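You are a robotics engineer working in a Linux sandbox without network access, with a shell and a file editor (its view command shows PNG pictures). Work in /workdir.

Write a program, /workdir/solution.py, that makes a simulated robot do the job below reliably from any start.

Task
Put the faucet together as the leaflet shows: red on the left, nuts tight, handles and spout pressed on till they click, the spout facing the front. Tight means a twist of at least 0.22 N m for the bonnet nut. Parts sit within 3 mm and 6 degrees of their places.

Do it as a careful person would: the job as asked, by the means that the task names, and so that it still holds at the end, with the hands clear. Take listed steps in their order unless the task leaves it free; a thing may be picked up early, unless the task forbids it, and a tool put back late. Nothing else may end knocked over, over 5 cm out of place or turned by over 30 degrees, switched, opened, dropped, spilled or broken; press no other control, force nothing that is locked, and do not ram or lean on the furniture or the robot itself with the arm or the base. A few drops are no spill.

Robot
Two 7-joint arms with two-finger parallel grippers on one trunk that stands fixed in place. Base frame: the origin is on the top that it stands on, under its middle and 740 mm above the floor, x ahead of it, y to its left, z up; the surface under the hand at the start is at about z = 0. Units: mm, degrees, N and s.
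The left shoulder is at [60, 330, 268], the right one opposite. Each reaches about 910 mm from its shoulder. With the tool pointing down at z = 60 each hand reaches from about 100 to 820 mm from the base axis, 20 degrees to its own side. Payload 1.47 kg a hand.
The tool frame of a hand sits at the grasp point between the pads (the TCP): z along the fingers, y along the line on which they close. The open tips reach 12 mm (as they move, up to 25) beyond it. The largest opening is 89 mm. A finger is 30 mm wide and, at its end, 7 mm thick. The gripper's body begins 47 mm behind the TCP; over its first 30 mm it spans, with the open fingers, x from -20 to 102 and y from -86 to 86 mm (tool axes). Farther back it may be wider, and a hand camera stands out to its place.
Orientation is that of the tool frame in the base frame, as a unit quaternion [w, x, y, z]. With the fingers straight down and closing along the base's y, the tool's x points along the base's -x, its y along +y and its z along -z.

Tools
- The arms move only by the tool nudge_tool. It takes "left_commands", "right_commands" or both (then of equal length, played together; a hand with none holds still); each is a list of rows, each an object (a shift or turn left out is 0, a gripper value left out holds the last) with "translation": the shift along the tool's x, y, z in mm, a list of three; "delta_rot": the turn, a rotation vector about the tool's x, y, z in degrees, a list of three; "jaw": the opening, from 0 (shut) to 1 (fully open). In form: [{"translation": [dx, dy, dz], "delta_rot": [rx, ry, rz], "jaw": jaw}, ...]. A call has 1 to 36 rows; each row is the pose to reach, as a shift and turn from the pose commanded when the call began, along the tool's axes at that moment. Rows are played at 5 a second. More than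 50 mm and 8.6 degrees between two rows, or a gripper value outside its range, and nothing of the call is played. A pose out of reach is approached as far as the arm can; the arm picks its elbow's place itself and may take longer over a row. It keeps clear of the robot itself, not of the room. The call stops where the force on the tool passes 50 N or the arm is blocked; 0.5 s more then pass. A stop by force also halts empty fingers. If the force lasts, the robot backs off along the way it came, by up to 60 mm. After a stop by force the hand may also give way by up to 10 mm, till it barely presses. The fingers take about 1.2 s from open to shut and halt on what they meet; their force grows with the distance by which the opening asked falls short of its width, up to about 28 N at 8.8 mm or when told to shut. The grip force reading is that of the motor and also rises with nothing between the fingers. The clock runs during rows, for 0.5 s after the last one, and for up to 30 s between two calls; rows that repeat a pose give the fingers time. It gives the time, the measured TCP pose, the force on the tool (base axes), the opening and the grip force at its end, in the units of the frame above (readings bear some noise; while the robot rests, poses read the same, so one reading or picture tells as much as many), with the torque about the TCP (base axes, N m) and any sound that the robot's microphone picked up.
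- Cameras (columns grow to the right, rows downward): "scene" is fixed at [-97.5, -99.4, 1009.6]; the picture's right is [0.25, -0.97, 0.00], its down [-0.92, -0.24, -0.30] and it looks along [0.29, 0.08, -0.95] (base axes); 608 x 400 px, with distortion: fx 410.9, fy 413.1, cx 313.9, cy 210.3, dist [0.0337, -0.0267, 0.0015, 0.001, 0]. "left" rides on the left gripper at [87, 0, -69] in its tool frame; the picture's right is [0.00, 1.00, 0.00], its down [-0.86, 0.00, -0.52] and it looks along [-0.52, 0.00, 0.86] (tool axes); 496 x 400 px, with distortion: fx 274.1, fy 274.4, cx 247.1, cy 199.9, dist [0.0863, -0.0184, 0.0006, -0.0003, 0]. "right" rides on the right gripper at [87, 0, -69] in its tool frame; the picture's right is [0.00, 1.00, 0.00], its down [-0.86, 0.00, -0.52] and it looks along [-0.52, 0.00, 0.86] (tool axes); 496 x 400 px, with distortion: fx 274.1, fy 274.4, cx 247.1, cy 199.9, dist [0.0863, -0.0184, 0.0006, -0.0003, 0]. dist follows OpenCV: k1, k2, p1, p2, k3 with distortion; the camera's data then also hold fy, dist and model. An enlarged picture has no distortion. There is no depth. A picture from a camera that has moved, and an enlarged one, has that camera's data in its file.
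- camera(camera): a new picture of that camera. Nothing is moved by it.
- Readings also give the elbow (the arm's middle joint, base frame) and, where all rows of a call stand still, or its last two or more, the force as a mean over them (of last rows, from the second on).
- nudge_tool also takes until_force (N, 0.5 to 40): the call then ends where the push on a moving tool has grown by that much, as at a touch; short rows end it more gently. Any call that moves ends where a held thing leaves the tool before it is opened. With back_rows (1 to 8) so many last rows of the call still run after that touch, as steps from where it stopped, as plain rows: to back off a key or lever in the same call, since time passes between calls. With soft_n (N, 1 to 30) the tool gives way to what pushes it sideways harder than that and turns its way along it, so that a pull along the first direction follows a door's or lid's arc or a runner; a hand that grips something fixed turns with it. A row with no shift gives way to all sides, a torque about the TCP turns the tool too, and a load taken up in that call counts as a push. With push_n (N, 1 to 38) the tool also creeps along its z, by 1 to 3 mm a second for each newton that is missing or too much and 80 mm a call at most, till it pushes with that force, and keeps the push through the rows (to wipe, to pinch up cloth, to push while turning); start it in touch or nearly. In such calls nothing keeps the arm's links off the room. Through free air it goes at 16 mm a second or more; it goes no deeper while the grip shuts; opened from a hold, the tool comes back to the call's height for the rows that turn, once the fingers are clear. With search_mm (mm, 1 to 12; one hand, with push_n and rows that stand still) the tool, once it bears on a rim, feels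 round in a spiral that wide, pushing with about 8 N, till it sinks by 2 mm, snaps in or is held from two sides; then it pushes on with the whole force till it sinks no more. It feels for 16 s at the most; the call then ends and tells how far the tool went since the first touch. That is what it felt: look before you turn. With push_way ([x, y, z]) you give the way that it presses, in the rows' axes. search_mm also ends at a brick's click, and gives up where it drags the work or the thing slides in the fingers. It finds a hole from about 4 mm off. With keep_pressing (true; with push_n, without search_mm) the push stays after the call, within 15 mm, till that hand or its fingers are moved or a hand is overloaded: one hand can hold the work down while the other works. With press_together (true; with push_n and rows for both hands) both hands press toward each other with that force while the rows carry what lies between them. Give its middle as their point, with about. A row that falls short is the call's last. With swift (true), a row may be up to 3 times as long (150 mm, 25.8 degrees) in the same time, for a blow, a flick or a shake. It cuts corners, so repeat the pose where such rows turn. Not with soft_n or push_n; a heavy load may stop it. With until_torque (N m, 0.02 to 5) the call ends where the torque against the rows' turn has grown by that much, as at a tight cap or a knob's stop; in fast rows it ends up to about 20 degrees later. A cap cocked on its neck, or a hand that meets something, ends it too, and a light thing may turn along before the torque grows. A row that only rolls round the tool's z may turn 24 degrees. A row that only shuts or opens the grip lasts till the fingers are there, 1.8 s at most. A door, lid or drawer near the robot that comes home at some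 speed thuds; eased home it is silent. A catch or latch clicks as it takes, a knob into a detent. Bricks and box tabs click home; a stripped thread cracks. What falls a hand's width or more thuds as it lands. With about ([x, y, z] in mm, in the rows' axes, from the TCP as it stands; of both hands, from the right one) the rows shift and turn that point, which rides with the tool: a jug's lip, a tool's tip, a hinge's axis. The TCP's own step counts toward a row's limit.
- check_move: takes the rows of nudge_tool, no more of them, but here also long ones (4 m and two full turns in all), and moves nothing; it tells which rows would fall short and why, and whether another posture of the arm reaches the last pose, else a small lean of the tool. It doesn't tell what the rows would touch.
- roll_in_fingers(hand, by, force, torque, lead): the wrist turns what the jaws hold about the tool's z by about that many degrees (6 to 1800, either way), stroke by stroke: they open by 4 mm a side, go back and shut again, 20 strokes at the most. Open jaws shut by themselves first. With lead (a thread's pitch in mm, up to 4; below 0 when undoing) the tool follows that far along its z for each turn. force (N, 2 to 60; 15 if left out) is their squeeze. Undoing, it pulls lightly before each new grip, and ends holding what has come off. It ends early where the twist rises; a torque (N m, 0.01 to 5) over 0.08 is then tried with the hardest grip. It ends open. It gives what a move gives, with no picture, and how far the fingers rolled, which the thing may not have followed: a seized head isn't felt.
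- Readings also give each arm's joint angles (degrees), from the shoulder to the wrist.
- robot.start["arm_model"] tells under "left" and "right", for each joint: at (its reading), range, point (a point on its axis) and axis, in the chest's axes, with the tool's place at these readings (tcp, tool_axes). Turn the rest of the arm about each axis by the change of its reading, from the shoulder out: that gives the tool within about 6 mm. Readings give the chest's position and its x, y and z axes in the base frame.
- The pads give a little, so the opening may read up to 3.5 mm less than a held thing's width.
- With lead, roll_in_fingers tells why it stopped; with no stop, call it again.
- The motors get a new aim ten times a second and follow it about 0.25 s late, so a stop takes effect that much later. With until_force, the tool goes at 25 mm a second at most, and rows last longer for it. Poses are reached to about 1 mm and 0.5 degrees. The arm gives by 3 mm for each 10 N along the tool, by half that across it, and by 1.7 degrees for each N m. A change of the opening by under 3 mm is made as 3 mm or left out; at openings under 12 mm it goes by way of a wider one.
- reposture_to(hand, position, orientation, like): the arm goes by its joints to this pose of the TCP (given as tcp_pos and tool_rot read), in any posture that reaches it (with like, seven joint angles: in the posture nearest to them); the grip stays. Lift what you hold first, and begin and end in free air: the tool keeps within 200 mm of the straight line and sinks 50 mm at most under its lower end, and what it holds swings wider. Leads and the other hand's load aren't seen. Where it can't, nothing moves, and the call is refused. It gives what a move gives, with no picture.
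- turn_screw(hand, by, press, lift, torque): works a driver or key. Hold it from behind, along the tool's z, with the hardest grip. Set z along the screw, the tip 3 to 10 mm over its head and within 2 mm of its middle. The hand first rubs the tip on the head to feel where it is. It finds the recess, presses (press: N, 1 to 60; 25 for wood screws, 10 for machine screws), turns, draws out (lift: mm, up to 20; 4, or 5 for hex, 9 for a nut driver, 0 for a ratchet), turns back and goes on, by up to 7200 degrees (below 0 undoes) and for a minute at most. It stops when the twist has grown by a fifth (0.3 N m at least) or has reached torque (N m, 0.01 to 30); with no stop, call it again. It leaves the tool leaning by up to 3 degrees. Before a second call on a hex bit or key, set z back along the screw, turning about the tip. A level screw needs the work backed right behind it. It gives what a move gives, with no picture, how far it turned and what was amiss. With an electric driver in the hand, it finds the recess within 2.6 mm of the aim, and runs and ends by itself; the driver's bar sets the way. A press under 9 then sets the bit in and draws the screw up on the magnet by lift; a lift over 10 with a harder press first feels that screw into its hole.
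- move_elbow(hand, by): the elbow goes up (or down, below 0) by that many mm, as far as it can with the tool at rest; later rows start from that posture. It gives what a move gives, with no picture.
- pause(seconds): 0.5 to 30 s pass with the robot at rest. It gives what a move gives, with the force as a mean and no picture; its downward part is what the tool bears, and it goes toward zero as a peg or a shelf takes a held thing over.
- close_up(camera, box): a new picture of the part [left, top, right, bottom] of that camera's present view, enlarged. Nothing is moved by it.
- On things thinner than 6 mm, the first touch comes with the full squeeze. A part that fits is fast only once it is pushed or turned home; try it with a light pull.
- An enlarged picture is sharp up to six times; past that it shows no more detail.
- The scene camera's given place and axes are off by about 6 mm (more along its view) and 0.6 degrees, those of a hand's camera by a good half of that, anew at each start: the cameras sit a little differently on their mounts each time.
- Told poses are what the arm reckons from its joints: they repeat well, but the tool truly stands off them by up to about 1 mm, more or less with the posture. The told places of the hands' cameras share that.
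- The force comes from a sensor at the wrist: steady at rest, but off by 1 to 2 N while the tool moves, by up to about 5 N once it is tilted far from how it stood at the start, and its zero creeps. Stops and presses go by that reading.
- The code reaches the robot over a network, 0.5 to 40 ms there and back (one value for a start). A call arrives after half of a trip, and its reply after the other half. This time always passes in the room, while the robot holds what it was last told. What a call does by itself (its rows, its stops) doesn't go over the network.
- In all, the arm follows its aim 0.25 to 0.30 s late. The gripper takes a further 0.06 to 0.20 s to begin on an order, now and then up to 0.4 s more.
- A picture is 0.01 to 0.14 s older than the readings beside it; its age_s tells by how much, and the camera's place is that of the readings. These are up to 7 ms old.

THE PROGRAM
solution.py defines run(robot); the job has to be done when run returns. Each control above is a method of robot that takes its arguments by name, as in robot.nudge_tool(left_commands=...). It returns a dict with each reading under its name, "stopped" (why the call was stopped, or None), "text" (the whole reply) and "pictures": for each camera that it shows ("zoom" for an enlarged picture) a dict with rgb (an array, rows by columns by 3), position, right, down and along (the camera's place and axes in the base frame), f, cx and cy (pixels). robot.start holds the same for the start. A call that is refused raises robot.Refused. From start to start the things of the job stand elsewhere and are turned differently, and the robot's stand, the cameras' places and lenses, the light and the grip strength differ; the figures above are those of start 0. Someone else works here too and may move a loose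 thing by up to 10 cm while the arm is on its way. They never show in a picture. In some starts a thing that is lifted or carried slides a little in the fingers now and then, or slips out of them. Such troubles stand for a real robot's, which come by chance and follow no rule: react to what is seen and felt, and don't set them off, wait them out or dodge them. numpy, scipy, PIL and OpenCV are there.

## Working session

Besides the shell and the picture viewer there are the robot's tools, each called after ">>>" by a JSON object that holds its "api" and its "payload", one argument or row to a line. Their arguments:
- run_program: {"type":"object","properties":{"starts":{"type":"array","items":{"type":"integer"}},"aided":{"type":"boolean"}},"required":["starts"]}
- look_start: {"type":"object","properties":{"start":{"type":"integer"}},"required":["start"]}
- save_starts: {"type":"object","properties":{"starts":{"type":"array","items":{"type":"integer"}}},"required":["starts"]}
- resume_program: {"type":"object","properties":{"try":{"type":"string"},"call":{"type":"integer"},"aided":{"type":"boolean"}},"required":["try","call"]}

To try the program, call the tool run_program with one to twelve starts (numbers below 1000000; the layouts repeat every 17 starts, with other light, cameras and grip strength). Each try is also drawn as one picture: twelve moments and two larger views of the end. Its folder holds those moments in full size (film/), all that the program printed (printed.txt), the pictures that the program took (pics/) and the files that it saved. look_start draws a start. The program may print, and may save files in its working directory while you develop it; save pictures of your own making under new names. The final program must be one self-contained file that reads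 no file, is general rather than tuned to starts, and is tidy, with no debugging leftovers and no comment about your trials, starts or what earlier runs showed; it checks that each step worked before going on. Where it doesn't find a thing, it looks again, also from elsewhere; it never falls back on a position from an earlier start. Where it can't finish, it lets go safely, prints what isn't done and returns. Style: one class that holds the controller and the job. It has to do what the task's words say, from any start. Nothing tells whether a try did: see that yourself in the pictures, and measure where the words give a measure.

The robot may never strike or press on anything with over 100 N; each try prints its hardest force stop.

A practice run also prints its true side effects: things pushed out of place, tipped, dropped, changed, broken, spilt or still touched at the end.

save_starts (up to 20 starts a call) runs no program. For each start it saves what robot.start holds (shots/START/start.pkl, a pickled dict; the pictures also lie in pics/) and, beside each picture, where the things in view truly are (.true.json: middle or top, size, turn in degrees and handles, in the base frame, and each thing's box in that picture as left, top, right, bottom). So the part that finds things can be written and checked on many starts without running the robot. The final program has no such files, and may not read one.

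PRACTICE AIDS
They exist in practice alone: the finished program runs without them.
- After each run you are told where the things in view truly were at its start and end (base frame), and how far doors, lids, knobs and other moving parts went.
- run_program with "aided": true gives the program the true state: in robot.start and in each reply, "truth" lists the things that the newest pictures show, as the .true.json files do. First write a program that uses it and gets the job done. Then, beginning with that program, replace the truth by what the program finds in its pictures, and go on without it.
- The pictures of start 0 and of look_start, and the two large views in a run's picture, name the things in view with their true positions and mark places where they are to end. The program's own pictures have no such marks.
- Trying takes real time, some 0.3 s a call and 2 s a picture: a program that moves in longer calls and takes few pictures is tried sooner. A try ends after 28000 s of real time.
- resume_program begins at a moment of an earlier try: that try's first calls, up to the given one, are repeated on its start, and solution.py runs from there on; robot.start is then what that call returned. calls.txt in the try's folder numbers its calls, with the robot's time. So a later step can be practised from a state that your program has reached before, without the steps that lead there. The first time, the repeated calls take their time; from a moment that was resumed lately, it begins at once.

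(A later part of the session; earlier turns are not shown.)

```bash
cd /workdir; cat src/a_head.py; cat src/f_job.py
```

```text
"""Puts the faucet together in the order of its leaflet.

Every thing is a small model of cones and boxes. The same model serves to find
the thing in the hand cameras' pictures, to choose a grasp and to keep clear of
it. Poses are 4 x 4 matrices in the base frame; units are mm, degrees and N.
"""
from itertools import islice, product
from types import SimpleNamespace as Record

import cv2
import numpy as np
from numpy.linalg import inv, norm
from scipy.optimize import least_squares
from scipy.spatial.transform import Rotation


# ---------------------------------------------------------------- geometry

def shift(x=0.0, y=0.0, z=0.0):
    pose = np.eye(4)
    pose[:3, 3] = x, y, z
    return pose


def turn(x=0.0, y=0.0, z=0.0):
    """The pose that turns by this rotation vector."""
    pose = np.eye(4)
    pose[:3, :3] = cv2.Rodrigues(np.radians([x, y, z]))[0]
    return pose


def turn_of(pose):
    return Rotation.from_matrix(pose[:3, :3]).as_rotvec(degrees=True)


def place_of(pose):
    return pose[:3, 3]


def carry(pose, points):
    return np.asarray(points, float) @ pose[:3, :3].T + pose[:3, 3]


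def unit(vectors):
    return vectors / np.maximum(norm(vectors, axis=-1, keepdims=True), 1e-9)


def wrap(angle, period=360.0):
    return (angle + period / 2) % period - period / 2


def bearing(vector):
    return np.degrees(np.arctan2(vector[1], vector[0]))


def angle_between(a, b):
    return np.degrees(np.arctan2(norm(np.cross(a, b)), np.dot(a, b)))


def upright(pose):
    return angle_between(UP, pose[:3, 2]) < 12


def lean_of(tool):
    return np.degrees(np.arccos(np.clip(-tool[2, 2], -1, 1)))


def span(low, high, step):
    """Evenly spread values from low to high, at most a step apart."""
    return np.linspace(low, high, int(np.ceil(abs(high - low) / step - 1e-9)) + 1)


def grid(xs=(0,), ys=(0,), zs=(0,)):
    return np.stack(np.meshgrid(xs, ys, zs), -1).reshape(-1, 3).astype(float)


def square(half, step):
    return grid(span(-half, half, step), span(-half, half, step))


def circle(radius, z, x=0.0, y=0.0, step=1.5):
    """Points on a level circle, and its tangents there."""
    angles = np.linspace(0, 2 * np.pi, max(8, int(2 * np.pi * radius / step)), endpoint=False)
    cos, sin = np.cos(angles), np.sin(angles)
    return np.c_[x + radius * cos, y + radius * sin, z + 0 * cos], np.c_[-sin, cos, 0 * cos]


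def stroke(*corners, step=8.0):
    """Points on the straight lines through these corners, and their directions."""
    corners = np.array(corners, float)
    pieces = [(a + span(0, 1, step / norm(b - a))[1:-1, None] * (b - a), unit(b - a))
              for a, b in zip(corners, corners[1:])]
    return np.vstack([p for p, _ in pieces]), np.vstack([0 * p + way for p, way in pieces])


def rectangle(x, y, z):
    return stroke((x, y, z), (-x, y, z), (-x, -y, z), (x, -y, z), (x, y, z))


def lathe(*steps, frame=np.eye(4)):
    """Cones along a frame's z, from steps of (from z, to z, from radius, to radius, colour)."""
    return [(carry(frame, (0, 0, z0)), carry(frame, (0, 0, z1)), r0, r1, colour)
            for z0, z1, r0, r1, colour in steps]


def box(xs, ys, zs, frame=np.eye(4)):
    ends = np.array([xs, ys, zs], float)
    return frame @ shift(*ends.mean(1)), abs(ends[:, 1] - ends[:, 0]) / 2


def box_skin(pose, half, step):
    points = grid(*(span(-h, h, step) for h in half))
    return carry(pose, points[(abs(points) > half - 1e-6).any(1)])


def make_shape(cones=(), boxes=(), edges=(), marks=(), **facts):
    """A model: its solids, its crisp edges, and marks (colour, points) beside those of its cones."""
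    marks, pieces, spine = list(marks), [box_skin(*each, 25) for each in boxes], [np.zeros((0, 7))]
    for a, b, r0, r1, colour in cones:
        axis, length = unit(b - a), norm(b - a)
        side = unit(np.cross(axis, (0.36, 0.48, 0.8)))
        ring = circle(1, 0, step=0.5)[0] @ np.array([side, np.cross(axis, side), axis])
        pieces.append(np.vstack([a + t * (b - a) + (r0 + t * (r1 - r0)) * ring for t in span(0, 1, 10 / length)]))
        if colour:
            marks += [(colour, a + t * (b - a) + (r0 + t * (r1 - r0)) * ring) for t in (0.3, 0.7)]
        if abs(r1 - r0) < 0.1 * length:
            spine += [np.r_[a + t * (b - a), axis, r0 + t * (r1 - r0)]
                      for t in span(0, 1, 1.5 / length)[1:-1]]
    edges = list(edges) or [(np.zeros((0, 3)), np.zeros((0, 3)))]
    skin = np.vstack(pieces)
    middle = (skin.min(0) + skin.max(0)) / 2
    return Record(
        cones=np.array([np.r_[a, unit(b - a), norm(b - a), r0, r1] for a, b, r0, r1, _ in cones]),
        boxes=[(inv(pose), half) for pose, half in boxes], spine=np.vstack(spine), skin=skin, pieces=pieces,
        edge_points=np.vstack([p for p, _ in edges]), edge_ways=np.vstack([w for _, w in edges]),
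        marks={c: np.vstack([p for colour, p in marks if colour == c]) for c, _ in marks},
        middle=middle, radius=norm(skin - middle, axis=1).max(), **facts)


def distance(shape, pose, points):
    """How far points lie outside a model at this pose; below 0 inside it."""
    points = carry(inv(pose), points)
    nearest = np.full(points.shape[:-1], np.inf)
    if len(shape.cones):
        start, axis = shape.cones[:, :3], shape.cones[:, 3:6]
        length, r0, r1 = shape.cones[:, 6:].T
        along = points @ axis.T - (start * axis).sum(1)
        squared = (points ** 2).sum(-1)[..., None] - 2 * points @ start.T + (start ** 2).sum(1)
        out = np.sqrt(np.maximum(squared - along ** 2, 0)) - r0 - (r1 - r0) * np.clip(along / length, 0, 1)
        past = np.maximum(-along, along - length)
        nearest = np.where((out > 0) & (past > 0), np.hypot(out, past), np.maximum(out, past)).min(-1)
    for into, half in shape.boxes:
        over = abs(carry(into, points)) - half
        nearest = np.minimum(nearest, norm(np.maximum(over, 0), axis=-1) + np.minimum(over.max(-1), 0))
    return nearest


# ---------------------------------------------------------------- the robot

HANDS = ("left", "right")
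SIDE = {"left": 1, "right": -1}
UP = np.array([0.0, 0.0, 1.0])
DOWN = turn(y=180)
CAMERA_IN_TOOL = np.array([87.0, 0.0, -69.0])
FULL_OPENING = 89.0


def tip_reach(opening):
    """How far the finger tips stand beyond the TCP: they swing on links."""
    return np.sqrt(54.7 ** 2 - (opening / 2 - 9.5) ** 2) - 29.9


def finger_boxes(opening):
    face, tip = opening / 2, tip_reach(opening)
    pieces = [(15, 0, 7, 0, 40), (8, 7, 13.5, 7, 45), (14, 0, 17, 40, 54),
              (8, 17, 31, 44, 68), (8, 31, min(49, 86 - face), 56, 82)]
    return [box((-x, x), (side * (face + y0), side * (face + y1)), (tip - z1, tip - z0))
            for x, y0, y1, z0, z1 in pieces for side in (1, -1)]


HAND_BODY = np.vstack([box_skin(*each, 13) for each in (
    box((-23, 23), (-53, 53), (-130, -47)), box((-40, 40), (-53, 53), (-290, -130)),
    box((-58, -30), (-30, 30), (-124, -80)), box((72, 113), (-16, 16), (-103, -64)),
    box((30, 85), (-8, 8), (-130, -88)))])
PALM = box((-23, 23), (-53, 53), (-130, -47))
STANDS = make_shape(
    [cone for y in (330, -330) for cone in lathe(
        (0, 20, 67, 67, None), (20, 190, 50, 50, None), (190, 340, 85, 85, None), frame=shift(60, y))]
    + lathe((0, 130, 58, 58, None), (130, 900, 30, 30, None)),
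    [box((0, 80), (-30, 30), (50, 130))])

# Where a hand looks at the bench: x, y toward its own side, lean of the tool.
STATIONS = [(400, 0, 18), (400, 280, 18), (190, 180, 0), (330, 540, 10), (520, 330, 30), (110, 520, 0)]
# Views of the faucet body for a camera's calibration: yaw, shift along the tool's x and y, height.
CALIBRATION_VIEWS = [(-50, 0, 60, 330), (-110, 0, 0, 195), (-20, 30, -40, 195), (20, -30, 40, 195),
                     (110, 0, 0, 195), (50, 0, -60, 330)]
LENS_DOUBT = np.array([4, 4, 4, 0.6, 0.6, 0.6, 0.015])
# How far a fit may shift and turn a thing that stands, that leans in a hole, and that has fallen.
STANDING, LEANING, FALLEN = np.array([[5, 5, 0, 0, 0, 5], [3, 3, 0.3, 3, 3, 6], [5, 5, 3, 6, 6, 6]])


# ---------------------------------------------------------------- the things
# A part's frame is at its foot, z up as it is to be fitted. Facts of a part:
#   period   it looks the same after this turn; 0 for a round part
#   hole     (radius, z) of a spot that is dark while it stands free
#   key      (colour, z) of the piece by which it is noticed when it has fallen
#   rests    the tilts at which it may then lie; side: its tilt when it lies on its side
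#   grip     (x, z of the finger tips, width) of the upright grasp
#   holds    (point, direction, width) of the pieces by which a fallen one is taken
#   entry    its foot starts this far over its seat when it is put on

def cartridge_shape(colour):
    return make_shape(
        lathe((0, 1.4, 7.8, 9.05, None), (1.4, 24, 9.05, 9.05, None), (24, 26.7, 11.85, 11.85, colour),
              (26.7, 40, 5.4, 5.4, colour), (40, 55.5, 5.05, 5.05, "brass"), (55.5, 56.7, 5, 4, None)),
        edges=[circle(9.2, 5.1), circle(9.2, 7.8), circle(11.9, 24), circle(11.85, 26.7, step=1),
               circle(4, 56.7, step=0.7)],
        marks=[(colour, circle(9, 26.7, step=3)[0]), ("brass", circle(2, 56.7)[0])],
        period=0, key=(colour, 28), rests=[0, 60, 83, 105], side=83, grip=(0, 29, 10.8), entry=23.5,
        holds=[((0, 0, z), UP, width) for z, width in ((14, 18.1), (36, 10.8), (46, 10.1))])


def handle_shape(colour):
    arms = [cone for yaw in (0, 90, 180, 270) for cone in lathe(
        (12, 19.5, 3.85, 3.85, "white"), (19.5, 22, 3.85, 5.4, "white"), (22, 26.1, 5.4, 5.4, "white"),
        (26.1, 27.8, 5.4, 2.5, None), frame=shift(z=24) @ turn(z=yaw) @ turn(y=90))]
    return make_shape(
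        lathe((0, 16, 10.45, 10.45, None), (16, 29, 10.45, 12, None), (29, 31.1, 12, 10, None)) + arms,
        edges=[circle(10, 31.1, step=1), circle(12, 29.1), circle(10.45, 6.9)],
        marks=[(colour, circle(5, 31.3)[0]), (colour, circle(10.45, 5, step=3)[0])],
        period=90, key=("white", 24), rests=[0, 58, 174], side=58, grip=(0, 14, 55.6), entry=16,
        holds=[((0, 0, 24), UP, 55.6)])


def spout_line(angle):
    """The middle of the spout's tube at this angle along its bend."""
    return carry(shift(41.5, 0, 106.5) @ turn(y=angle), (-41.5, 0, 0))


NUT = make_shape(
    lathe((0, 13, 17.1, 17.1, "brass"), (13, 14, 17.1, 16, None)),
    edges=[circle(6.1, 14, step=0.5), circle(16, 14, step=3), circle(17.1, 0.5, step=3)],
    marks=[("brass", circle(9, 14, step=4)[0]), ("brass", circle(14, 14, step=4)[0])],
    period=0, hole=(3.5, 14), key=("brass", 8), rests=range(0, 181, 30), side=90, grip=(0, 3, 34), entry=36,
    holds=[((0, 0, 7), UP, 34)])
BELL = make_shape(
    lathe((0, 1.5, 24, 24, None), (1.5, 5, 24, 21.5, None), (5, 28, 21.5, 21, None),
          (28, 34, 21, 16.5, None), (34, 37, 16.5, 7, None)),
    edges=[circle(6.72, 37, step=0.5), circle(20.35, 29.5, step=3), circle(24.1, 0.2, step=5)],
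    marks=[("plain", circle(11, 36, step=4)[0]), ("plain", circle(15, 34.6, step=4)[0])],
    period=0, hole=(4, 37), key=("odd", 20), rests=[0, 96, 165, 180], side=96, grip=(0, 16, 41.6), entry=58,
    holds=[((0, 0, 17), UP, 42)])
COLLAR = make_shape(
    lathe((0, 1.5, 19.5, 19.5, None), (1.5, 4, 19.5, 17.5, None), (4, 23.7, 17.5, 17, None)),
    edges=[circle(14.1, 23.7), circle(17, 23.7), circle(19.5, 0.1, step=3), circle(14.1, 0, step=3)],
    period=0, hole=(10, 23.7), key=("odd", 12), rests=[0, 96, 180], side=96, grip=(0, 14.5, 34.4), entry=24,
    holds=[((0, 0, 14), UP, 34.6)])
STEM = lathe((0, 1.8, 6.8, 8, None), (1.8, 6.2, 8, 8, "brass"), (6.2, 14.2, 8, 8, None), (14.2, 23, 8, 8, "brass"),
             (23, 26, 17, 17, None), (26, 33.5, 17, 9, None), (33.5, 106.5, 8.8, 8.8, None))
STEM_EDGES = [circle(8.05, z, step=1) for z in (6.2, 8.2, 12.2, 14.2)] + [circle(17, 23), circle(17, 26), circle(9, 33.5)]
NOZZLE = shift(*spout_line(168)) @ turn(y=168)
SPOUT = make_shape(
    STEM + [(spout_line(a), spout_line(a + 12), 8.8, 8.8, None) for a in range(0, 168, 12)]
    + lathe((-1.2, 13, 10.3, 10.3, None), frame=NOZZLE), stem=make_shape(STEM, edges=STEM_EDGES),
    edges=STEM_EDGES + [(carry(NOZZLE, points), ways @ NOZZLE[:3, :3].T)
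                        for points, ways in (circle(10.3, -1.2, step=1), circle(10.3, 13, step=1))],
    period=360, key=("brass", 11), rests=range(55, 110, 10), side=90, grip=(41.5, 130, 17.6), entry=24,
    holds=[((0, 0, z), UP, 17.6) for z in (95, 80, 65, 50)]
    + [(spout_line(a), carry(turn(y=a), UP), 17.6) for a in (15, 40, 65, 90)])
ROD = make_shape(
    lathe((0, 104, 2.95, 2.95, None), (104, 107, 4, 7, None), (107, 116.3, 7, 7, "white"), (116.3, 119.2, 7, 4, "white")),
    edges=[circle(2.95, 0, step=0.7), circle(7, 116.3, step=0.7), circle(4, 119.2, step=1)],
    period=0, key=("white", 112), rests=range(58, 112, 10), side=88, grip=(0, 100, 14), entry=24,
    holds=[((0, 0, 112), UP, 14), ((0, 0, 80), UP, 6)])

HOT, COLD, SOCKET, GUIDE = (0, 50.9), (0, -50.9), (-7, 0), (23, 0)
BORES = [(HOT, 9.5, 13), (COLD, 9.5, 13), (SOCKET, 8.65, 13.4), (GUIDE, 3.7, 7)]
DOTS = {"red": (-40.7, 50.9, 30.5), "blue": (-40.7, -50.9, 30.5)}
BODY = make_shape(
    [cone for at, _, outer in BORES for cone in lathe((44, 66.8, outer, outer, None), frame=shift(*at))],
    [box((-49, 49), (-109, 109), (0, 30)), box((-31, 31), (-81, 81), (30, 44)), box((-12, 12), (-130, 130), (0, 6))],
    edges=[circle(bore, 66.8, *at, step=1) for at, bore, _ in BORES]
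    + [circle(6, z, x, y, step=1) for x, y, z in DOTS.values()],
    marks=[("brass", circle(11.3, 68, *at, step=5)[0]) for at in (HOT, COLD, SOCKET)]
    + [(colour, circle(3, z, x, y)[0]) for colour, (x, y, z) in DOTS.items()],
    sets_off=("red", "blue", "brass"))

SPOUT_IN_BLOCK, ROD_IN_BLOCK = shift(40, 35, 5) @ turn(z=-90), shift(-70, -30, 6)
SPARE_HOLES = [(5, -30), (75, -30)]
BLOCK = make_shape(
    boxes=[box((-100, 100), (-60, 60), (0, 28))],
    edges=[rectangle(100, 60, 28)] + [circle(9.5, 28, *at, step=3) for at in SPARE_HOLES],
    marks=[("wood", rectangle(94, 54, 28)[0])] + [("dark", circle(4, 28, *at)[0]) for at in SPARE_HOLES],
    sets_off=("red", "blue", "brass"))

SHEET = turn(y=-57)
SHEET_RIM = [(180, 210, 0), (0, 210, 0), (0, -210, 0), (180, -210, 0)]
LEAFLET = make_shape(
    boxes=[box((0, 320), (-212, 212), (-150, 0), frame=SHEET)],
    marks=[(colour, carry(SHEET, stroke(*[(x + by, y - by * np.sign(y), 1) for x, y, _ in SHEET_RIM])[0]))
           for colour, by in (("white", 4), ("white", 12), ("mat", -4), ("mat", -12))])

# The leaflet's steps: name, model, seat on the faucet body.
STEPS = [
    ("hot cartridge", cartridge_shape("red"), shift(*HOT, 44.5)),
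    ("cold cartridge", cartridge_shape("blue"), shift(*COLD, 44.5)),
    ("hot bonnet nut", NUT, shift(*HOT, 66)),
    ("cold bonnet nut", NUT, shift(*COLD, 66)),
    ("hot trim bell", BELL, shift(*HOT, 44)),
    ("cold trim bell", BELL, shift(*COLD, 44)),
    ("spout collar", COLLAR, shift(*SOCKET, 44)),
    ("hot handle", handle_shape("red"), shift(*HOT, 86)),
    ("cold handle", handle_shape("blue"), shift(*COLD, 86)),
    ("spout", SPOUT, shift(*SOCKET, 46) @ turn(z=180)),
    ("lift rod", ROD, shift(*GUIDE, 44)),
]
PITCH = 1.5  # of the bonnet nut's thread
TIGHT = 0.32  # N m, well over the least twist that the task asks for
PROBES = np.vstack([circle(radius, 0, step=1.4)[0] for radius in (1, 2, 3)])


class FaucetJob:
    """The controller and the job. A step that fails raises RuntimeError and is tried anew."""

    def __init__(self, robot):
        self.robot = robot
        self.state = dict(robot.start)
        self.hand = None
        self.held = None
        self.unloaded = np.zeros(3)
        self.aim = {hand: self.tool(hand) for hand in HANDS}
        self.lens = {hand: np.zeros(7) for hand in HANDS}
        self.mount = {hand: inv(self.aim[hand]) @ self.told_pose(robot.start["pictures"][hand])
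                      for hand in HANDS}
        self.body_seen_by = {}
        self.hand_skins = {}
        self.stands = Record(name="robot", shape=STANDS, pose=np.eye(4))
        self.body = Record(name="faucet body", shape=BODY, pose=None)
        self.leaflet = Record(name="leaflet", shape=LEAFLET, pose=None)
        self.block = Record(name="drilled block", shape=BLOCK, pose=None)
        self.parts = [Record(name=name, shape=shape, seat=seat, stand=None, pose=None, near=np.array([350, 0, 0]),
                             placed=False, turned=0, clicked=False, done=False) for name, shape, seat in STEPS]
        self.spout, self.rod = self.parts[-2:]
        self.spout.stand, self.rod.stand = SPOUT_IN_BLOCK, ROD_IN_BLOCK

    def things(self, but=()):
        """Everything whose place is known and that is not in the hand."""
        left_out = list(but) + ([self.held.part] if self.held else [])
        return [thing for thing in [self.stands, self.body, self.leaflet, self.block] + self.parts
                if thing.pose is not None and not any(thing is other for other in left_out)]

    # ------------------------------------------------------------ taking and leaving

    def take(self, part, plan):
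        """Looks at a part once more from just above it, comes down gently and grips it."""
        self.travel(shift(z=45) @ self.resting(part) @ plan.grasp, FULL_OPENING)
        before, part.near = part.pose, carry(part.pose, part.shape.middle)
        self.glance()
        shot = self.shoot(carry(before, part.shape.skin), 12)
        score, pose = self.locate([shot], part, before, 6, LEANING if part.stand is not None and upright(before) else STANDING)
        if score < (0.55 if upright(before) else 0.35):
            part.pose = None if part.pose is before else part.pose
            raise RuntimeError("it is no longer where it was")
        part.pose = pose
        tool = self.resting(part) @ plan.grasp
        if self.room(tool, plan.take.opening, self.things(but=[part])) < 0:
            raise RuntimeError("something has come in the way of the hand")
        self.jaws(plan.take.opening)
        self.come_down(tool)
        self.jaws(0)
        self.held = Record(part=part, pose=inv(plan.grasp), width=plan.width)
        self.look_in_hand(on_the_mat=upright(pose) and part.stand is None)

    def come_down(self, tool):
        """Lowers the empty hand to a pose, and lifts it again if it meets anything."""
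        start = self.aim[self.hand]
        if self.line(tool, 5, until_force=6)["short"] and self.tool()[2, 3] > tool[2, 3] + 2:
            self.go(start)
            raise RuntimeError("the hand met something on its way down")

    def holds(self):
        return self.held is not None and abs(self.opening() - self.held.width) < 4

    def check_hold(self):
        if not self.holds():
            raise RuntimeError("it is not in the fingers")
        self.held.part.near = carry(self.tool() @ self.held.pose, self.held.part.shape.middle)

    def look_in_hand(self, on_the_mat=False):
        """Measures how the part sits between the pads, where it may have slid or swung."""
        self.check_hold()
        shape, tool = self.held.part.shape, self.tool()
        pose, pads, screens = tool @ self.held.pose, tool @ shift(z=14), self.things(but=[self.stands])
        shots = [self.shoot(carry(pose, shape.skin), 8)]
        if on_the_mat:
            pose = self.search(shots, shape, [pose], square(2, 0.5), 0.4)[1]
            pose = self.fit(shots, shape, pose, np.array([2, 2, 0, 0, 0, 0]), reaches=(1.0, 0.5))
        else:
            swings = [pads @ turn(y=angle) @ inv(pads) @ pose for angle in span(-12, 12, 120 / shape.radius)]
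            slides = grid(span(-7, 7, 1), (0,), span(-3, 10, 1)) @ tool[:3, :3].T
            slid = self.search(shots, shape, swings, slides, 0.6, screens=screens)[1]
            doubt = np.array([3, 0.3, 1, 0.5, 5, bool(shape.period)])
            guesses = [pose] + [self.fit(shots, shape, start, doubt, pads, screens) for start in (pose, slid)]
            scores = [self.search(shots, shape, [guess], grid(), 0.15, screens=screens)[0] for guess in guesses]
            pose = guesses[np.argmax(np.add(scores, (0.06, 0.03, 0)))]
        self.held.pose = inv(tool) @ pose

    def settle(self, goal):
        """Comes down to a pose from just above it, making up for what the arm falls short."""
        self.go(shift(z=4) @ goal, 10)
        for up, next_up in ((4, 2), (2, 0)):
            miss = place_of(goal) + up * UP - place_of(self.tool())
            self.play([shift(*0.8 * miss + (next_up - up) * UP) @ self.aim[self.hand]] * 2)

    def sink(self, tool, force):
        """Sinks straight toward a height till something resists. Tells how far it stays over it."""
        self.line(shift(z=tool[2, 3] - self.tool()[2, 3] - 1 - 0.3 * force) @ self.aim[self.hand], 2, until_force=force)
        self.check_hold()
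        return self.tool()[2, 3] - tool[2, 3]

    def feel_way_in(self, tool, entry, snug):
        """Lowers the held part onto its seat; where it meets a rim, it tries a little to each side."""
        self.settle(shift(z=entry + 2) @ tool)
        middle, best, probes = tool, np.inf, []
        for _ in range(45):
            short = self.sink(tool, 7)
            if snug and short < entry - 1.5:
                short = self.sink(shift(z=-3) @ tool, 30) - 3
            if short < 2:
                return
            if short < best - 1.5:
                best, probes = short, list(PROBES)
                middle = shift(*(place_of(self.tool()) - place_of(tool))[:2]) @ tool
            if not probes:
                break
            self.go(shift(z=4) @ self.tool())
            self.settle(shift(*probes.pop(0)[:2], best + 2) @ middle)
        raise RuntimeError("it doesn't go onto its seat")

    def let_go(self, pose, opening):
        """Opens the hand on a part that now rests at this pose, and lifts the hand off it."""
        part, self.held = self.held.part, None
        part.pose = pose
        self.ease()
        self.jaws(opening)
        top = carry(pose, part.shape.skin)[:, 2].max()
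        self.go(shift(z=top + 20 - carry(self.tool(), self.hand_skin(opening))[:, 2].min()) @ self.tool(), 8)

    def leave(self, plan, seated):
        """Carries the held part to its goal and lets go of it there."""
        part = self.held.part
        self.go(shift(z=30) @ self.tool(), 6)
        self.check_hold()
        self.travel(shift(z=part.shape.entry + 22) @ plan.goal @ inv(self.held.pose))
        self.look_in_hand()
        self.unloaded = self.force()
        tool = shift(z=plan.drop) @ plan.goal @ inv(self.held.pose)
        if seated or part.stand is not None:
            self.feel_way_in(tool, part.shape.entry - plan.drop, seated and "cartridge" in part.name)
        else:
            self.go(shift(z=8) @ tool, 10)
            self.sink(shift(z=-2) @ tool, 3)
        self.let_go(plan.goal, plan.leave.opening)

    def ease(self):
        """Takes the load off the hand, so that nothing springs when it opens or lifts."""
        for _ in range(4):
            load = self.force() - self.unloaded
            if norm(load) < 3:
                break
            self.play([shift(*load * (0.12, 0.12, 0.22)) @ self.aim[self.hand]] * 2)

    def stand_up(self, part):
        """Sets a fallen part upright, or one that lies on its head onto its side."""
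        for tilt in (0, part.shape.side):
            plans = self.plans(part, self.fallen_grasps(part), self.rests_for(part, place_of(part.pose), tilt))
            plan = self.choose(part, plans)
            if plan:
                self.take(part, plan)
                self.leave(plan, seated=False)
                return self.seek(part)
        raise RuntimeError("neither hand can take it where it lies")

    # ------------------------------------------------------------ the steps

    def measure(self, part):
        """Where a fitted part sits, in the frame of its seat."""
        seat = self.body.pose @ part.seat
        top = carry(seat, part.shape.middle)
        shots = [self.shoot(carry(seat, part.shape.skin), 8) for _ in self.circle_round(top, 300, (-65, 65))]
        screens = self.things(but=[part, self.stands])
        yaws = [seat @ turn(z=yaw) for yaw in (range(-20, 21, 4) if part.shape.period else [0])]
        pose = self.search(shots, part.shape, yaws, grid(zs=span(-8, 16, 1)), 0.6, screens=screens)[1]
        score, pose = self.locate(shots, part, pose, doubt=np.array([1, 1, 3, 0, 0, 5]))
        if score < 0.45:
            part.pose, part.placed = None, False
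            raise RuntimeError("it is not on its seat")
        return inv(seat) @ pose

    def over(self, part, x, tip, opening, sweep=0):
        """An upright tool pose on a fitted part, with room for the hand to turn on by a sweep; else None."""
        spot, things = self.body.pose @ part.seat @ shift(x, 0, tip + tip_reach(opening)), self.things(but=[part])
        tools = [spot @ turn(z=yaw) @ DOWN for yaw in range(0, 360, 15)]
        for tool in sorted(tools, key=lambda tool: abs(self.posture(self.hand, tool @ turn(z=sweep / 2))[0][6])):
            turned = [tool @ turn(z=angle) for angle in span(0, sweep, 15)]
            if all(self.clearance(carry(pose, HAND_BODY), things) > 12 and self.reaches(self.hand, pose) for pose in turned):
                return tool
        return None

    def tighten(self, part):
        """Runs a bonnet nut down, stroke by stroke, till the wrist feels the twist that is asked."""
        tool, sweep = next(((tool, sweep) for sweep in (180, 120, 60)
                            if (tool := self.over(part, 0, 4, 34, sweep)) is not None), (None, 0))
        if tool is None:
            raise RuntimeError("the hand has no room to turn")
        self.travel(shift(z=45) @ tool, 46)
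        self.come_down(shift(z=-part.turned * PITCH / 360) @ tool)
        while part.turned < 2200:
            reply = self.robot.roll_in_fingers(hand=self.hand, by=sweep, lead=PITCH, torque=TIGHT)
            self.state.update(reply)
            self.aim[self.hand] = self.tool()
            part.turned += reply["fingers rolled"]
            if "rose to the torque" in reply["text"]:
                self.go(shift(z=45) @ self.tool(), 10)
                return
            self.go(shift(z=-min(part.turned * PITCH / 360, 5)) @ tool @ turn(z=sweep / 2))
            self.go(shift(z=-min(part.turned * PITCH / 360, 5)) @ tool)
        raise RuntimeError("it doesn't get tight")

    def press_home(self, part):
        """Presses on a part with the shut finger tips, harder and harder, till it clicks."""
        x = part.shape.grip[0]
        tool = self.over(part, x, part.shape.skin[:, 2].max(), 0)
        if tool is None:
            raise RuntimeError("the hand has no room to press")
        self.travel(shift(z=25) @ tool)
        self.jaws(0)
        self.settle(shift(z=12) @ tool)
        self.unloaded = self.force()
        part.clicked = "snap" in self.line(shift(z=-16) @ self.aim[self.hand], 2, until_force=4)["text"]
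        for _ in range(20):
            load = self.force() - self.unloaded
            if part.clicked or load[2] > 41:
                break
            step = shift(*0.12 * load[:2], -1.2)
            part.clicked = "snap" in self.play([step @ self.aim[self.hand]] * 3)["text"]
        self.ease()
        self.go(shift(z=25) @ self.aim[self.hand], 8)
        if not part.clicked:
            raise RuntimeError("it didn't click")

    def install(self, part):
        if not part.placed:
            self.make_ready(part)
            plan = self.plan_to_seat(part)
            self.take(part, plan)
            self.leave(plan, seated=True)
            part.placed = True
        if part.shape is NUT:
            self.tighten(part)
        elif part.shape.period and not part.clicked:
            self.press_home(part)
        self.measure(part)
        part.done = True

    def make_ready(self, part):
        """Sees to it that a part is known and stands upright."""
        if part.pose is None:
            self.seek(part)
        for _ in range(3):
            if not upright(part.pose):
                self.stand_up(part)
        if not upright(part.pose):
            raise RuntimeError("it doesn't stay upright")

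    def recover(self):
        """After a step went wrong: puts down what is held and lifts the hand clear."""
        if self.holds():
            part = self.held.part
            self.go(shift(z=part.shape.entry + 10) @ self.tool(), 6)
            for goal in self.rests_for(part, place_of(self.tool())):
                leave = self.stance(self.hand, goal @ inv(self.held.pose), self.held.width, self.things())
                if leave:
                    return self.leave(Record(goal=goal, drop=0, leave=leave), seated=False)
        if self.held:
            self.held.part.pose, width, self.held = None, self.held.width, None
            self.jaws(max(width, self.opening()) + 7)
        self.go(shift(z=np.clip(240 - self.tool()[2, 3], 0, 60)) @ self.tool(), 10)

    def attempt(self, step, part):
        """Does a step on a part, anew from what is then seen and felt if it goes wrong."""
        for tries_left in range(6, -1, -1):
            try:
                return step(part)
            except (RuntimeError, self.robot.Refused) as trouble:
                print(f"{part.name}: {trouble}")
                if not tries_left:
                    raise
                self.recover()

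    def run(self):
        self.survey()
        for part in (self.spout, self.rod):
            self.attempt(self.make_ready, part)
        for part in self.parts:
            self.attempt(self.install, part)
        self.park()


def run(robot):
    FaucetJob(robot).run()
```

```bash
cd /workdir; cat src/b_move.py; cat src/e_plan.py
```

```text
    # ------------------------------------------------------------ the arms

    def tool(self, hand=None):
        hand = hand or self.hand
        w, x, y, z = self.state[hand + "_tool_rot"]
        pose = shift(*self.state[hand + "_tcp_pos"])
        pose[:3, :3] = Rotation.from_quat([x, y, z, w]).as_matrix()
        return pose

    def opening(self):
        return self.state[self.hand + "_opening"]

    def force(self):
        return np.array(self.state[self.hand + "_force"])

    def chain(self, hand, angles):
        """The tool's pose and the joints' points and axes at these joint angles."""
        model, chest = self.robot.start["arm_model"][hand], self.robot.start["chest position"]
        pose, points, axes = shift(*chest), [], []
        for point, axis, angle in zip(model["point"], np.array(model["axis"]), angles - model["at"]):
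            points.append(carry(pose, point))
            axes.append(pose[:3, :3] @ axis)
            joint = turn(*axis * angle)
            joint[:3, 3] = point - carry(joint, point)
            pose = pose @ joint
        tool = shift(*model["tcp"])
        tool[:3, :3] = np.transpose(model["tool_axes"])
        return pose @ tool, np.array(points), np.array(axes)

    def shoulder(self, hand):
        return np.add(self.robot.start["arm_model"][hand]["point"][0], self.robot.start["chest position"])

    def polar(self, hand, pose):
        """A tool pose as bearing and distance from the shoulder, height, lean (two values) and yaw."""
        out, along = place_of(pose) - self.shoulder(hand), pose[:3, 2]
        lean = unit(np.cross(-UP, along)) * angle_between(-UP, along)
        yaw = bearing((turn(*-lean) @ pose @ DOWN)[:3, 0])
        return np.array([bearing(out), norm(out[:2]), pose[2, 3], lean[0], lean[1], yaw])

    def from_polar(self, hand, values):
        angle, out, z, lean_x, lean_y, yaw = values
        x, y, _ = self.shoulder(hand) + carry(turn(z=angle), (out, 0, 0))
        return shift(x, y, z) @ turn(lean_x, lean_y) @ turn(z=yaw) @ DOWN

    def posture(self, hand, pose):
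        """Joint angles for a pose with the elbow up, the joints' points, and what is left to go."""
        angle, *_, yaw = self.polar(hand, pose)
        angles = np.array([-SIDE[hand] * angle, 0, 0, 110, 0, 70, wrap(SIDE[hand] * (yaw - angle) + 180)])
        for _ in range(25):
            tool, points, axes = self.chain(hand, angles)
            miss = np.r_[place_of(pose) - place_of(tool), 5 * turn_of(pose @ inv(tool))]
            if norm(miss) < 0.5:
                break
            rates = np.c_[np.radians(np.cross(axes, place_of(tool) - points)), 5 * axes]
            rates[2] = 0
            change = rates @ np.linalg.solve(rates.T @ rates + 0.05 * np.eye(6), miss)
            angles = angles + change * min(1, 25 / abs(change).max())
        angles[6] = wrap(angles[6])
        return angles, points, norm(miss)

    def reaches(self, hand, pose, twist=160):
        """Whether the arm takes this pose with room in its joints and its wrist clear of things."""
        angles, points, miss = self.posture(hand, pose)
        if miss > 1 or not (38 < angles[3] < 176 and abs(angles[4]) < 110 and 12 < angles[5] < 165
                            and abs(angles[1]) < 105 and abs(angles[6]) < twist):
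            return False
        return self.clearance(points[5:], self.things(but=[self.stands]), 90) >= 90

    def hand_skin(self, opening):
        """Points on the fingers at this opening."""
        key = round(opening)
        if key not in self.hand_skins:
            self.hand_skins[key] = np.vstack([box_skin(*each, 6) for each in finger_boxes(key)])
        return self.hand_skins[key]

    @staticmethod
    def clearance(points, things, most=30.0):
        """The least distance from points to things, as far as it is under a limit."""
        for thing in things:
            middle = carry(thing.pose, thing.shape.middle)
            near = points[norm(points - middle, axis=1) < thing.shape.radius + max(most, 0)]
            if len(near):
                most = min(most, distance(thing.shape, thing.pose, near).min())
        return most

    def room(self, pose, opening, things):
        """The room round the hand at this pose. Its body needs more than the fingers do."""
        fingers, body = carry(pose, self.hand_skin(opening)), carry(pose, HAND_BODY)
        if fingers[:, 2].min() < 1.2 or body[:, 2].min() < 8:
            return -1.0
        return min(self.clearance(fingers, things), self.clearance(body, things, 35) - 5)

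    def play(self, poses, opening=None, **options):
        """Takes the working hand through these poses. Tells the last reply."""
        hand = self.hand
        while poses:
            back = inv(self.aim[hand])
            count = next((k for k, pose in enumerate(poses[:36]) if norm(turn_of(back @ pose)) > 170), 36)
            batch, poses = poses[:count], poses[count:]
            rows = self.rows(batch)
            if opening is not None:
                rows[0]["jaw"] = min(opening / FULL_OPENING, 1.0)
            reply = self.robot.nudge_tool(**{hand + "_commands": rows}, **options)
            self.state.update(reply)
            reply["short"] = bool(reply["stopped"]) or "out of reach" in reply["text"]
            if reply["short"]:
                self.aim[hand] = self.tool()
                break
            self.aim[hand] = batch[-1]
        return reply

    def rows(self, poses):
        steps = [inv(self.aim[self.hand]) @ pose for pose in poses]
        return [{"translation": place_of(step).tolist(), "delta_rot": turn_of(step).tolist()} for step in steps]

    @staticmethod
    def straight(start, goal, step):
        way, spin = place_of(goal) - place_of(start), turn_of(inv(start) @ goal)
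        count = int(max(1, np.ceil(norm(way) / step), np.ceil(norm(spin) / 8)))
        return [shift(*way * t) @ start @ turn(*spin * t) for t in np.linspace(0, 1, count + 1)[1:]]

    def line(self, goal, step=20.0, **options):
        return self.play(self.straight(self.aim[self.hand], goal, step), **options)

    def glide(self, poses, **options):
        """A move through free air. Where the tool comes to rest tells what the arm is aiming at."""
        reply = self.play(poses + poses[-1:], **options)
        if reply["short"]:
            raise RuntimeError("a move ended early: " + (reply["stopped"] or "out of reach"))
        off = inv(self.aim[self.hand]) @ self.tool()
        share = 1.0 if norm(place_of(off)) > 1.8 or norm(turn_of(off)) > 0.9 else 0.35
        self.aim[self.hand] = self.aim[self.hand] @ shift(*share * place_of(off)) @ turn(*share * turn_of(off))

    def go(self, goal, step=20.0, **options):
        self.glide(self.straight(self.aim[self.hand], goal, step), **options)

    def jaws(self, opening):
        rows = [{"jaw": min(opening / FULL_OPENING, 1.0)}]
        self.state.update(self.robot.nudge_tool(**{self.hand + "_commands": rows}))

    def route(self, start, goal, opening, load=None, twist=None):
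        """Poses up, round the shoulder and down, clear of all things; None if there are none.

        The wrist turns the way that keeps it inside its range. A load is points in the tool's frame.
        """
        hand, things = self.hand, self.things()
        a, b = self.polar(hand, start), self.polar(hand, goal)
        twist_a, twist_b = (self.posture(hand, pose)[0][6] for pose in (start, goal))
        twist = self.state[hand + "_joint angles"][6] if twist is None else twist
        spin = SIDE[hand] * (twist_b - twist - wrap(twist_a - twist)) + b[0] - a[0]
        b[5] = a[5] + spin + wrap(b[5] - a[5] - spin)
        points = np.vstack([self.hand_skin(opening)[::3], HAND_BODY] + ([] if load is None else [load]))
        ends = min(self.clearance(carry(pose, points), [self.stands]) for pose in (start, goal))
        others = [thing for thing in things if thing is not self.stands]

        def clear(pose):
            moved = carry(pose, points)
            return (moved[:, 2].min() > 70 and self.clearance(moved, others, 18) >= 18
                    and self.clearance(moved, [self.stands]) >= min(ends - 8, 8))

        change = abs(b - a)
        length = np.hypot(np.radians(change[0]) * max(a[1], b[1]), norm(change[1:3]))
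        count = int(max(length / 40, (norm(change[3:5]) + change[5]) / 8)) + 1
        for height in np.arange(min(a[2], b[2]), 460, 20):
            top_a, top_b = (np.r_[end[:2], max(end[2], height), end[3:]] for end in (a, b))
            over = [self.from_polar(hand, top_a + t * (top_b - top_a)) for t in np.linspace(0, 1, count + 1)]
            if all(clear(pose) for pose in over):
                return (self.straight(start, over[0], 30) + over[1:] + self.straight(over[-1], goal, 30))
        return None

    def allowed(self, poses):
        """Whether the robot itself finds these poses in reach and clear of its own links."""
        some = poses[::-1][::len(poses) // 36 + 1][::-1]
        return "every row is in reach" in self.robot.check_move(**{self.hand + "_commands": self.rows(some)})["text"]

    def travel(self, goal, opening=None):
        load = carry(self.held.pose, self.held.part.shape.skin) if self.held else None
        poses = self.route(self.aim[self.hand], goal, max(self.opening(), opening or 0), load)
        if poses is None:
            raise RuntimeError("there is no clear way for the hand")
        self.glide(poses, opening=opening)

    def park(self):
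        side = SIDE[self.hand]
        self.travel(self.from_polar(self.hand, (75 * side, 350, 340, 0, 0, 180 + 45 * side)), FULL_OPENING)

    def use(self, hand):
        """Makes this the working hand; the other one gets out of its way."""
        if self.hand not in (hand, None):
            self.park()
        self.hand = hand
        self.body.pose = self.body_seen_by.get(hand, self.body.pose)

    # ------------------------------------------------------------ choosing a grasp

    @staticmethod
    def resting(part):
        """A part's pose; without its slight lean where it stands."""
        if not upright(part.pose):
            return part.pose
        return shift(*carry(part.pose, 12 * UP) - 12 * UP) @ turn(z=bearing(part.pose[:3, 0]))

    @staticmethod
    def upright_grasps(shape, lean):
        """(Tool pose in the part's frame, width). A leaning tool holds with the low corner of its pads."""
        x, tip, width = shape.grip
        return [(shift(x, 0, tip + 0.12 * lean) @ turn(z=yaw) @ turn(y=angle)
                 @ shift(-8 * np.sign(angle), 0, tip_reach(width)) @ DOWN, width)
                for yaw in range(0, 360, shape.period or 15) for angle in {lean, -lean}]

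    @staticmethod
    def fallen_grasps(part):
        """(Tool pose in the part's frame, width), with the pads square to a piece of the part."""
        grasps = []
        for (point, way, width), roll, lean, depth in product(part.shape.holds, range(0, 360, 15),
                                                               range(-180, 180, 10), (13, 8, 4)):
            corner = 7 * np.sin(np.radians(2 * lean)) * (depth < 10)
            frame = shift(*point) @ turn(y=angle_between(UP, way)) @ turn(z=roll) @ turn(y=lean)
            x_up, y_up, z_up = (part.pose @ frame)[2, :3]
            if z_up > 0.55 and abs(y_up) < 0.6 and (part.shape.period != 90 or roll % 90 == 0):
                grasps.append((frame @ shift(abs(corner) * np.sign(x_up), 0, tip_reach(width) - depth) @ DOWN, width))
        return grasps

    def stance(self, hand, tool, width, things):
        """How awkward it is to take or let go at a tool pose, and the opening for it; None if it can't be done."""
        if self.room(tool, width, things) < 1:
            return None
        for gap in (22, 14, 7):
            room = min(self.room(shift(z=up) @ tool, width + gap, things) for up in (0, 15, 35, 70))
            if room > gap / 7:
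                if not all(self.reaches(hand, shift(z=up) @ tool) for up in (0, 80)):
                    return None
                angles = self.posture(hand, tool)[0]
                cost = (22 - gap) / 2 + max(0, 8 - room) + (angles[6] / 90) ** 2 + ((angles[3] - 122) / 40) ** 4
                return Record(cost=cost + (lean_of(tool) / 15) ** 2, opening=width + gap)
        return None

    def plans(self, part, grasps, goals, drops=(0,)):
        """Ways to take a part and leave it at one of these poses, the easiest first."""
        things, pose, picks = self.things(but=[part]), self.resting(part), []
        for grasp, width in grasps:
            if (min(lean_of(goal @ grasp) for goal in goals) < 57
                    and self.room(pose @ grasp, width + 3, [Record(shape=part.shape, pose=pose)]) > 0.5):
                bite = -distance(part.shape, np.eye(4), carry(grasp, grid(span(-14, 14, 4), (0,), tip_reach(width) - np.arange(0, 24, 4))))
                for hand in HANDS:
                    take = self.stance(hand, pose @ grasp, width, things)
                    if take:
                        take.cost += (hand != self.hand) + 60 / (1 + (bite > 0).sum())
                        picks.append(Record(hand=hand, grasp=grasp, width=width, take=take))
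        picks.sort(key=lambda pick: pick.take.cost)
        for first in range(0, min(len(picks), 96), 8):
            plans = []
            for pick, drop in product(picks[first:first + 8], drops):
                tools = [(shift(z=drop) @ goal @ pick.grasp, goal) for goal in goals]
                ways = [(self.stance(pick.hand, tool, pick.width, things), goal) for tool, goal in tools if lean_of(tool) < 57]
                ways = sorted((way for way in ways if way[0]), key=lambda way: way[0].cost)
                plans += [Record(**vars(pick), leave=leave, goal=goal, drop=drop) for leave, goal in ways[:2]]
            yield from sorted(plans, key=lambda plan: plan.take.cost + plan.leave.cost + plan.drop)

    def choose(self, part, plans):
        """The first plan that has a clear way and that the robot itself finds in reach; else None."""
        for plan in islice(plans, 30):
            self.use(plan.hand)
            take, leave = self.resting(part) @ plan.grasp, shift(z=plan.drop) @ plan.goal @ plan.grasp
            there = self.route(self.aim[self.hand], take, plan.take.opening)
            on = self.route(take, leave, plan.width, carry(inv(plan.grasp), part.shape.skin), self.posture(self.hand, take)[0][6])
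            if there and on and self.allowed(there) and self.allowed(there + on):
                return plan
        return None

    def plan_to_seat(self, part):
        seats = [self.body.pose @ part.seat @ turn(z=yaw) for yaw in range(0, 360, part.shape.period or 15)]
        drops = (0, 13) if part.shape is COLLAR else (0,)
        for lean in (0, 14, 26, 38):
            plan = self.choose(part, self.plans(part, self.upright_grasps(part.shape, lean), seats, drops))
            if plan:
                return plan
        raise RuntimeError("neither hand can take it where it stands")

    def free_spot(self, part, near):
        """A roomy place on the mat, handy to an arm and not far away."""
        spots = grid(span(240, 460, 20), span(-480, 480, 20))
        room = np.min([distance(thing.shape, thing.pose, spots + 15 * UP) for thing in self.things(but=[part])], 0)
        return spots[(np.minimum(room, 100) - 0.08 * norm(spots - near, axis=1)).argmax()]

    def rests_for(self, part, near, tilt=0):
        """Poses in which a part can be put by: in its hole of the block, or on the mat at this tilt."""
        if part.stand is not None and self.block.pose is not None:
            return [self.block.pose @ part.stand @ turn(z=yaw) for yaw in range(-120, 121, 20)]
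        lying = [turn(y=tilt) @ turn(z=spin) for spin in (range(45, 360, part.shape.period or 30) if tilt else [0])]
        spot = self.free_spot(part, near) - carry(lying[0], part.shape.skin)[:, 2].min() * UP
        return [shift(*spot) @ turn(z=yaw) @ pose for yaw in range(0, 360, 30) for pose in lying]
```

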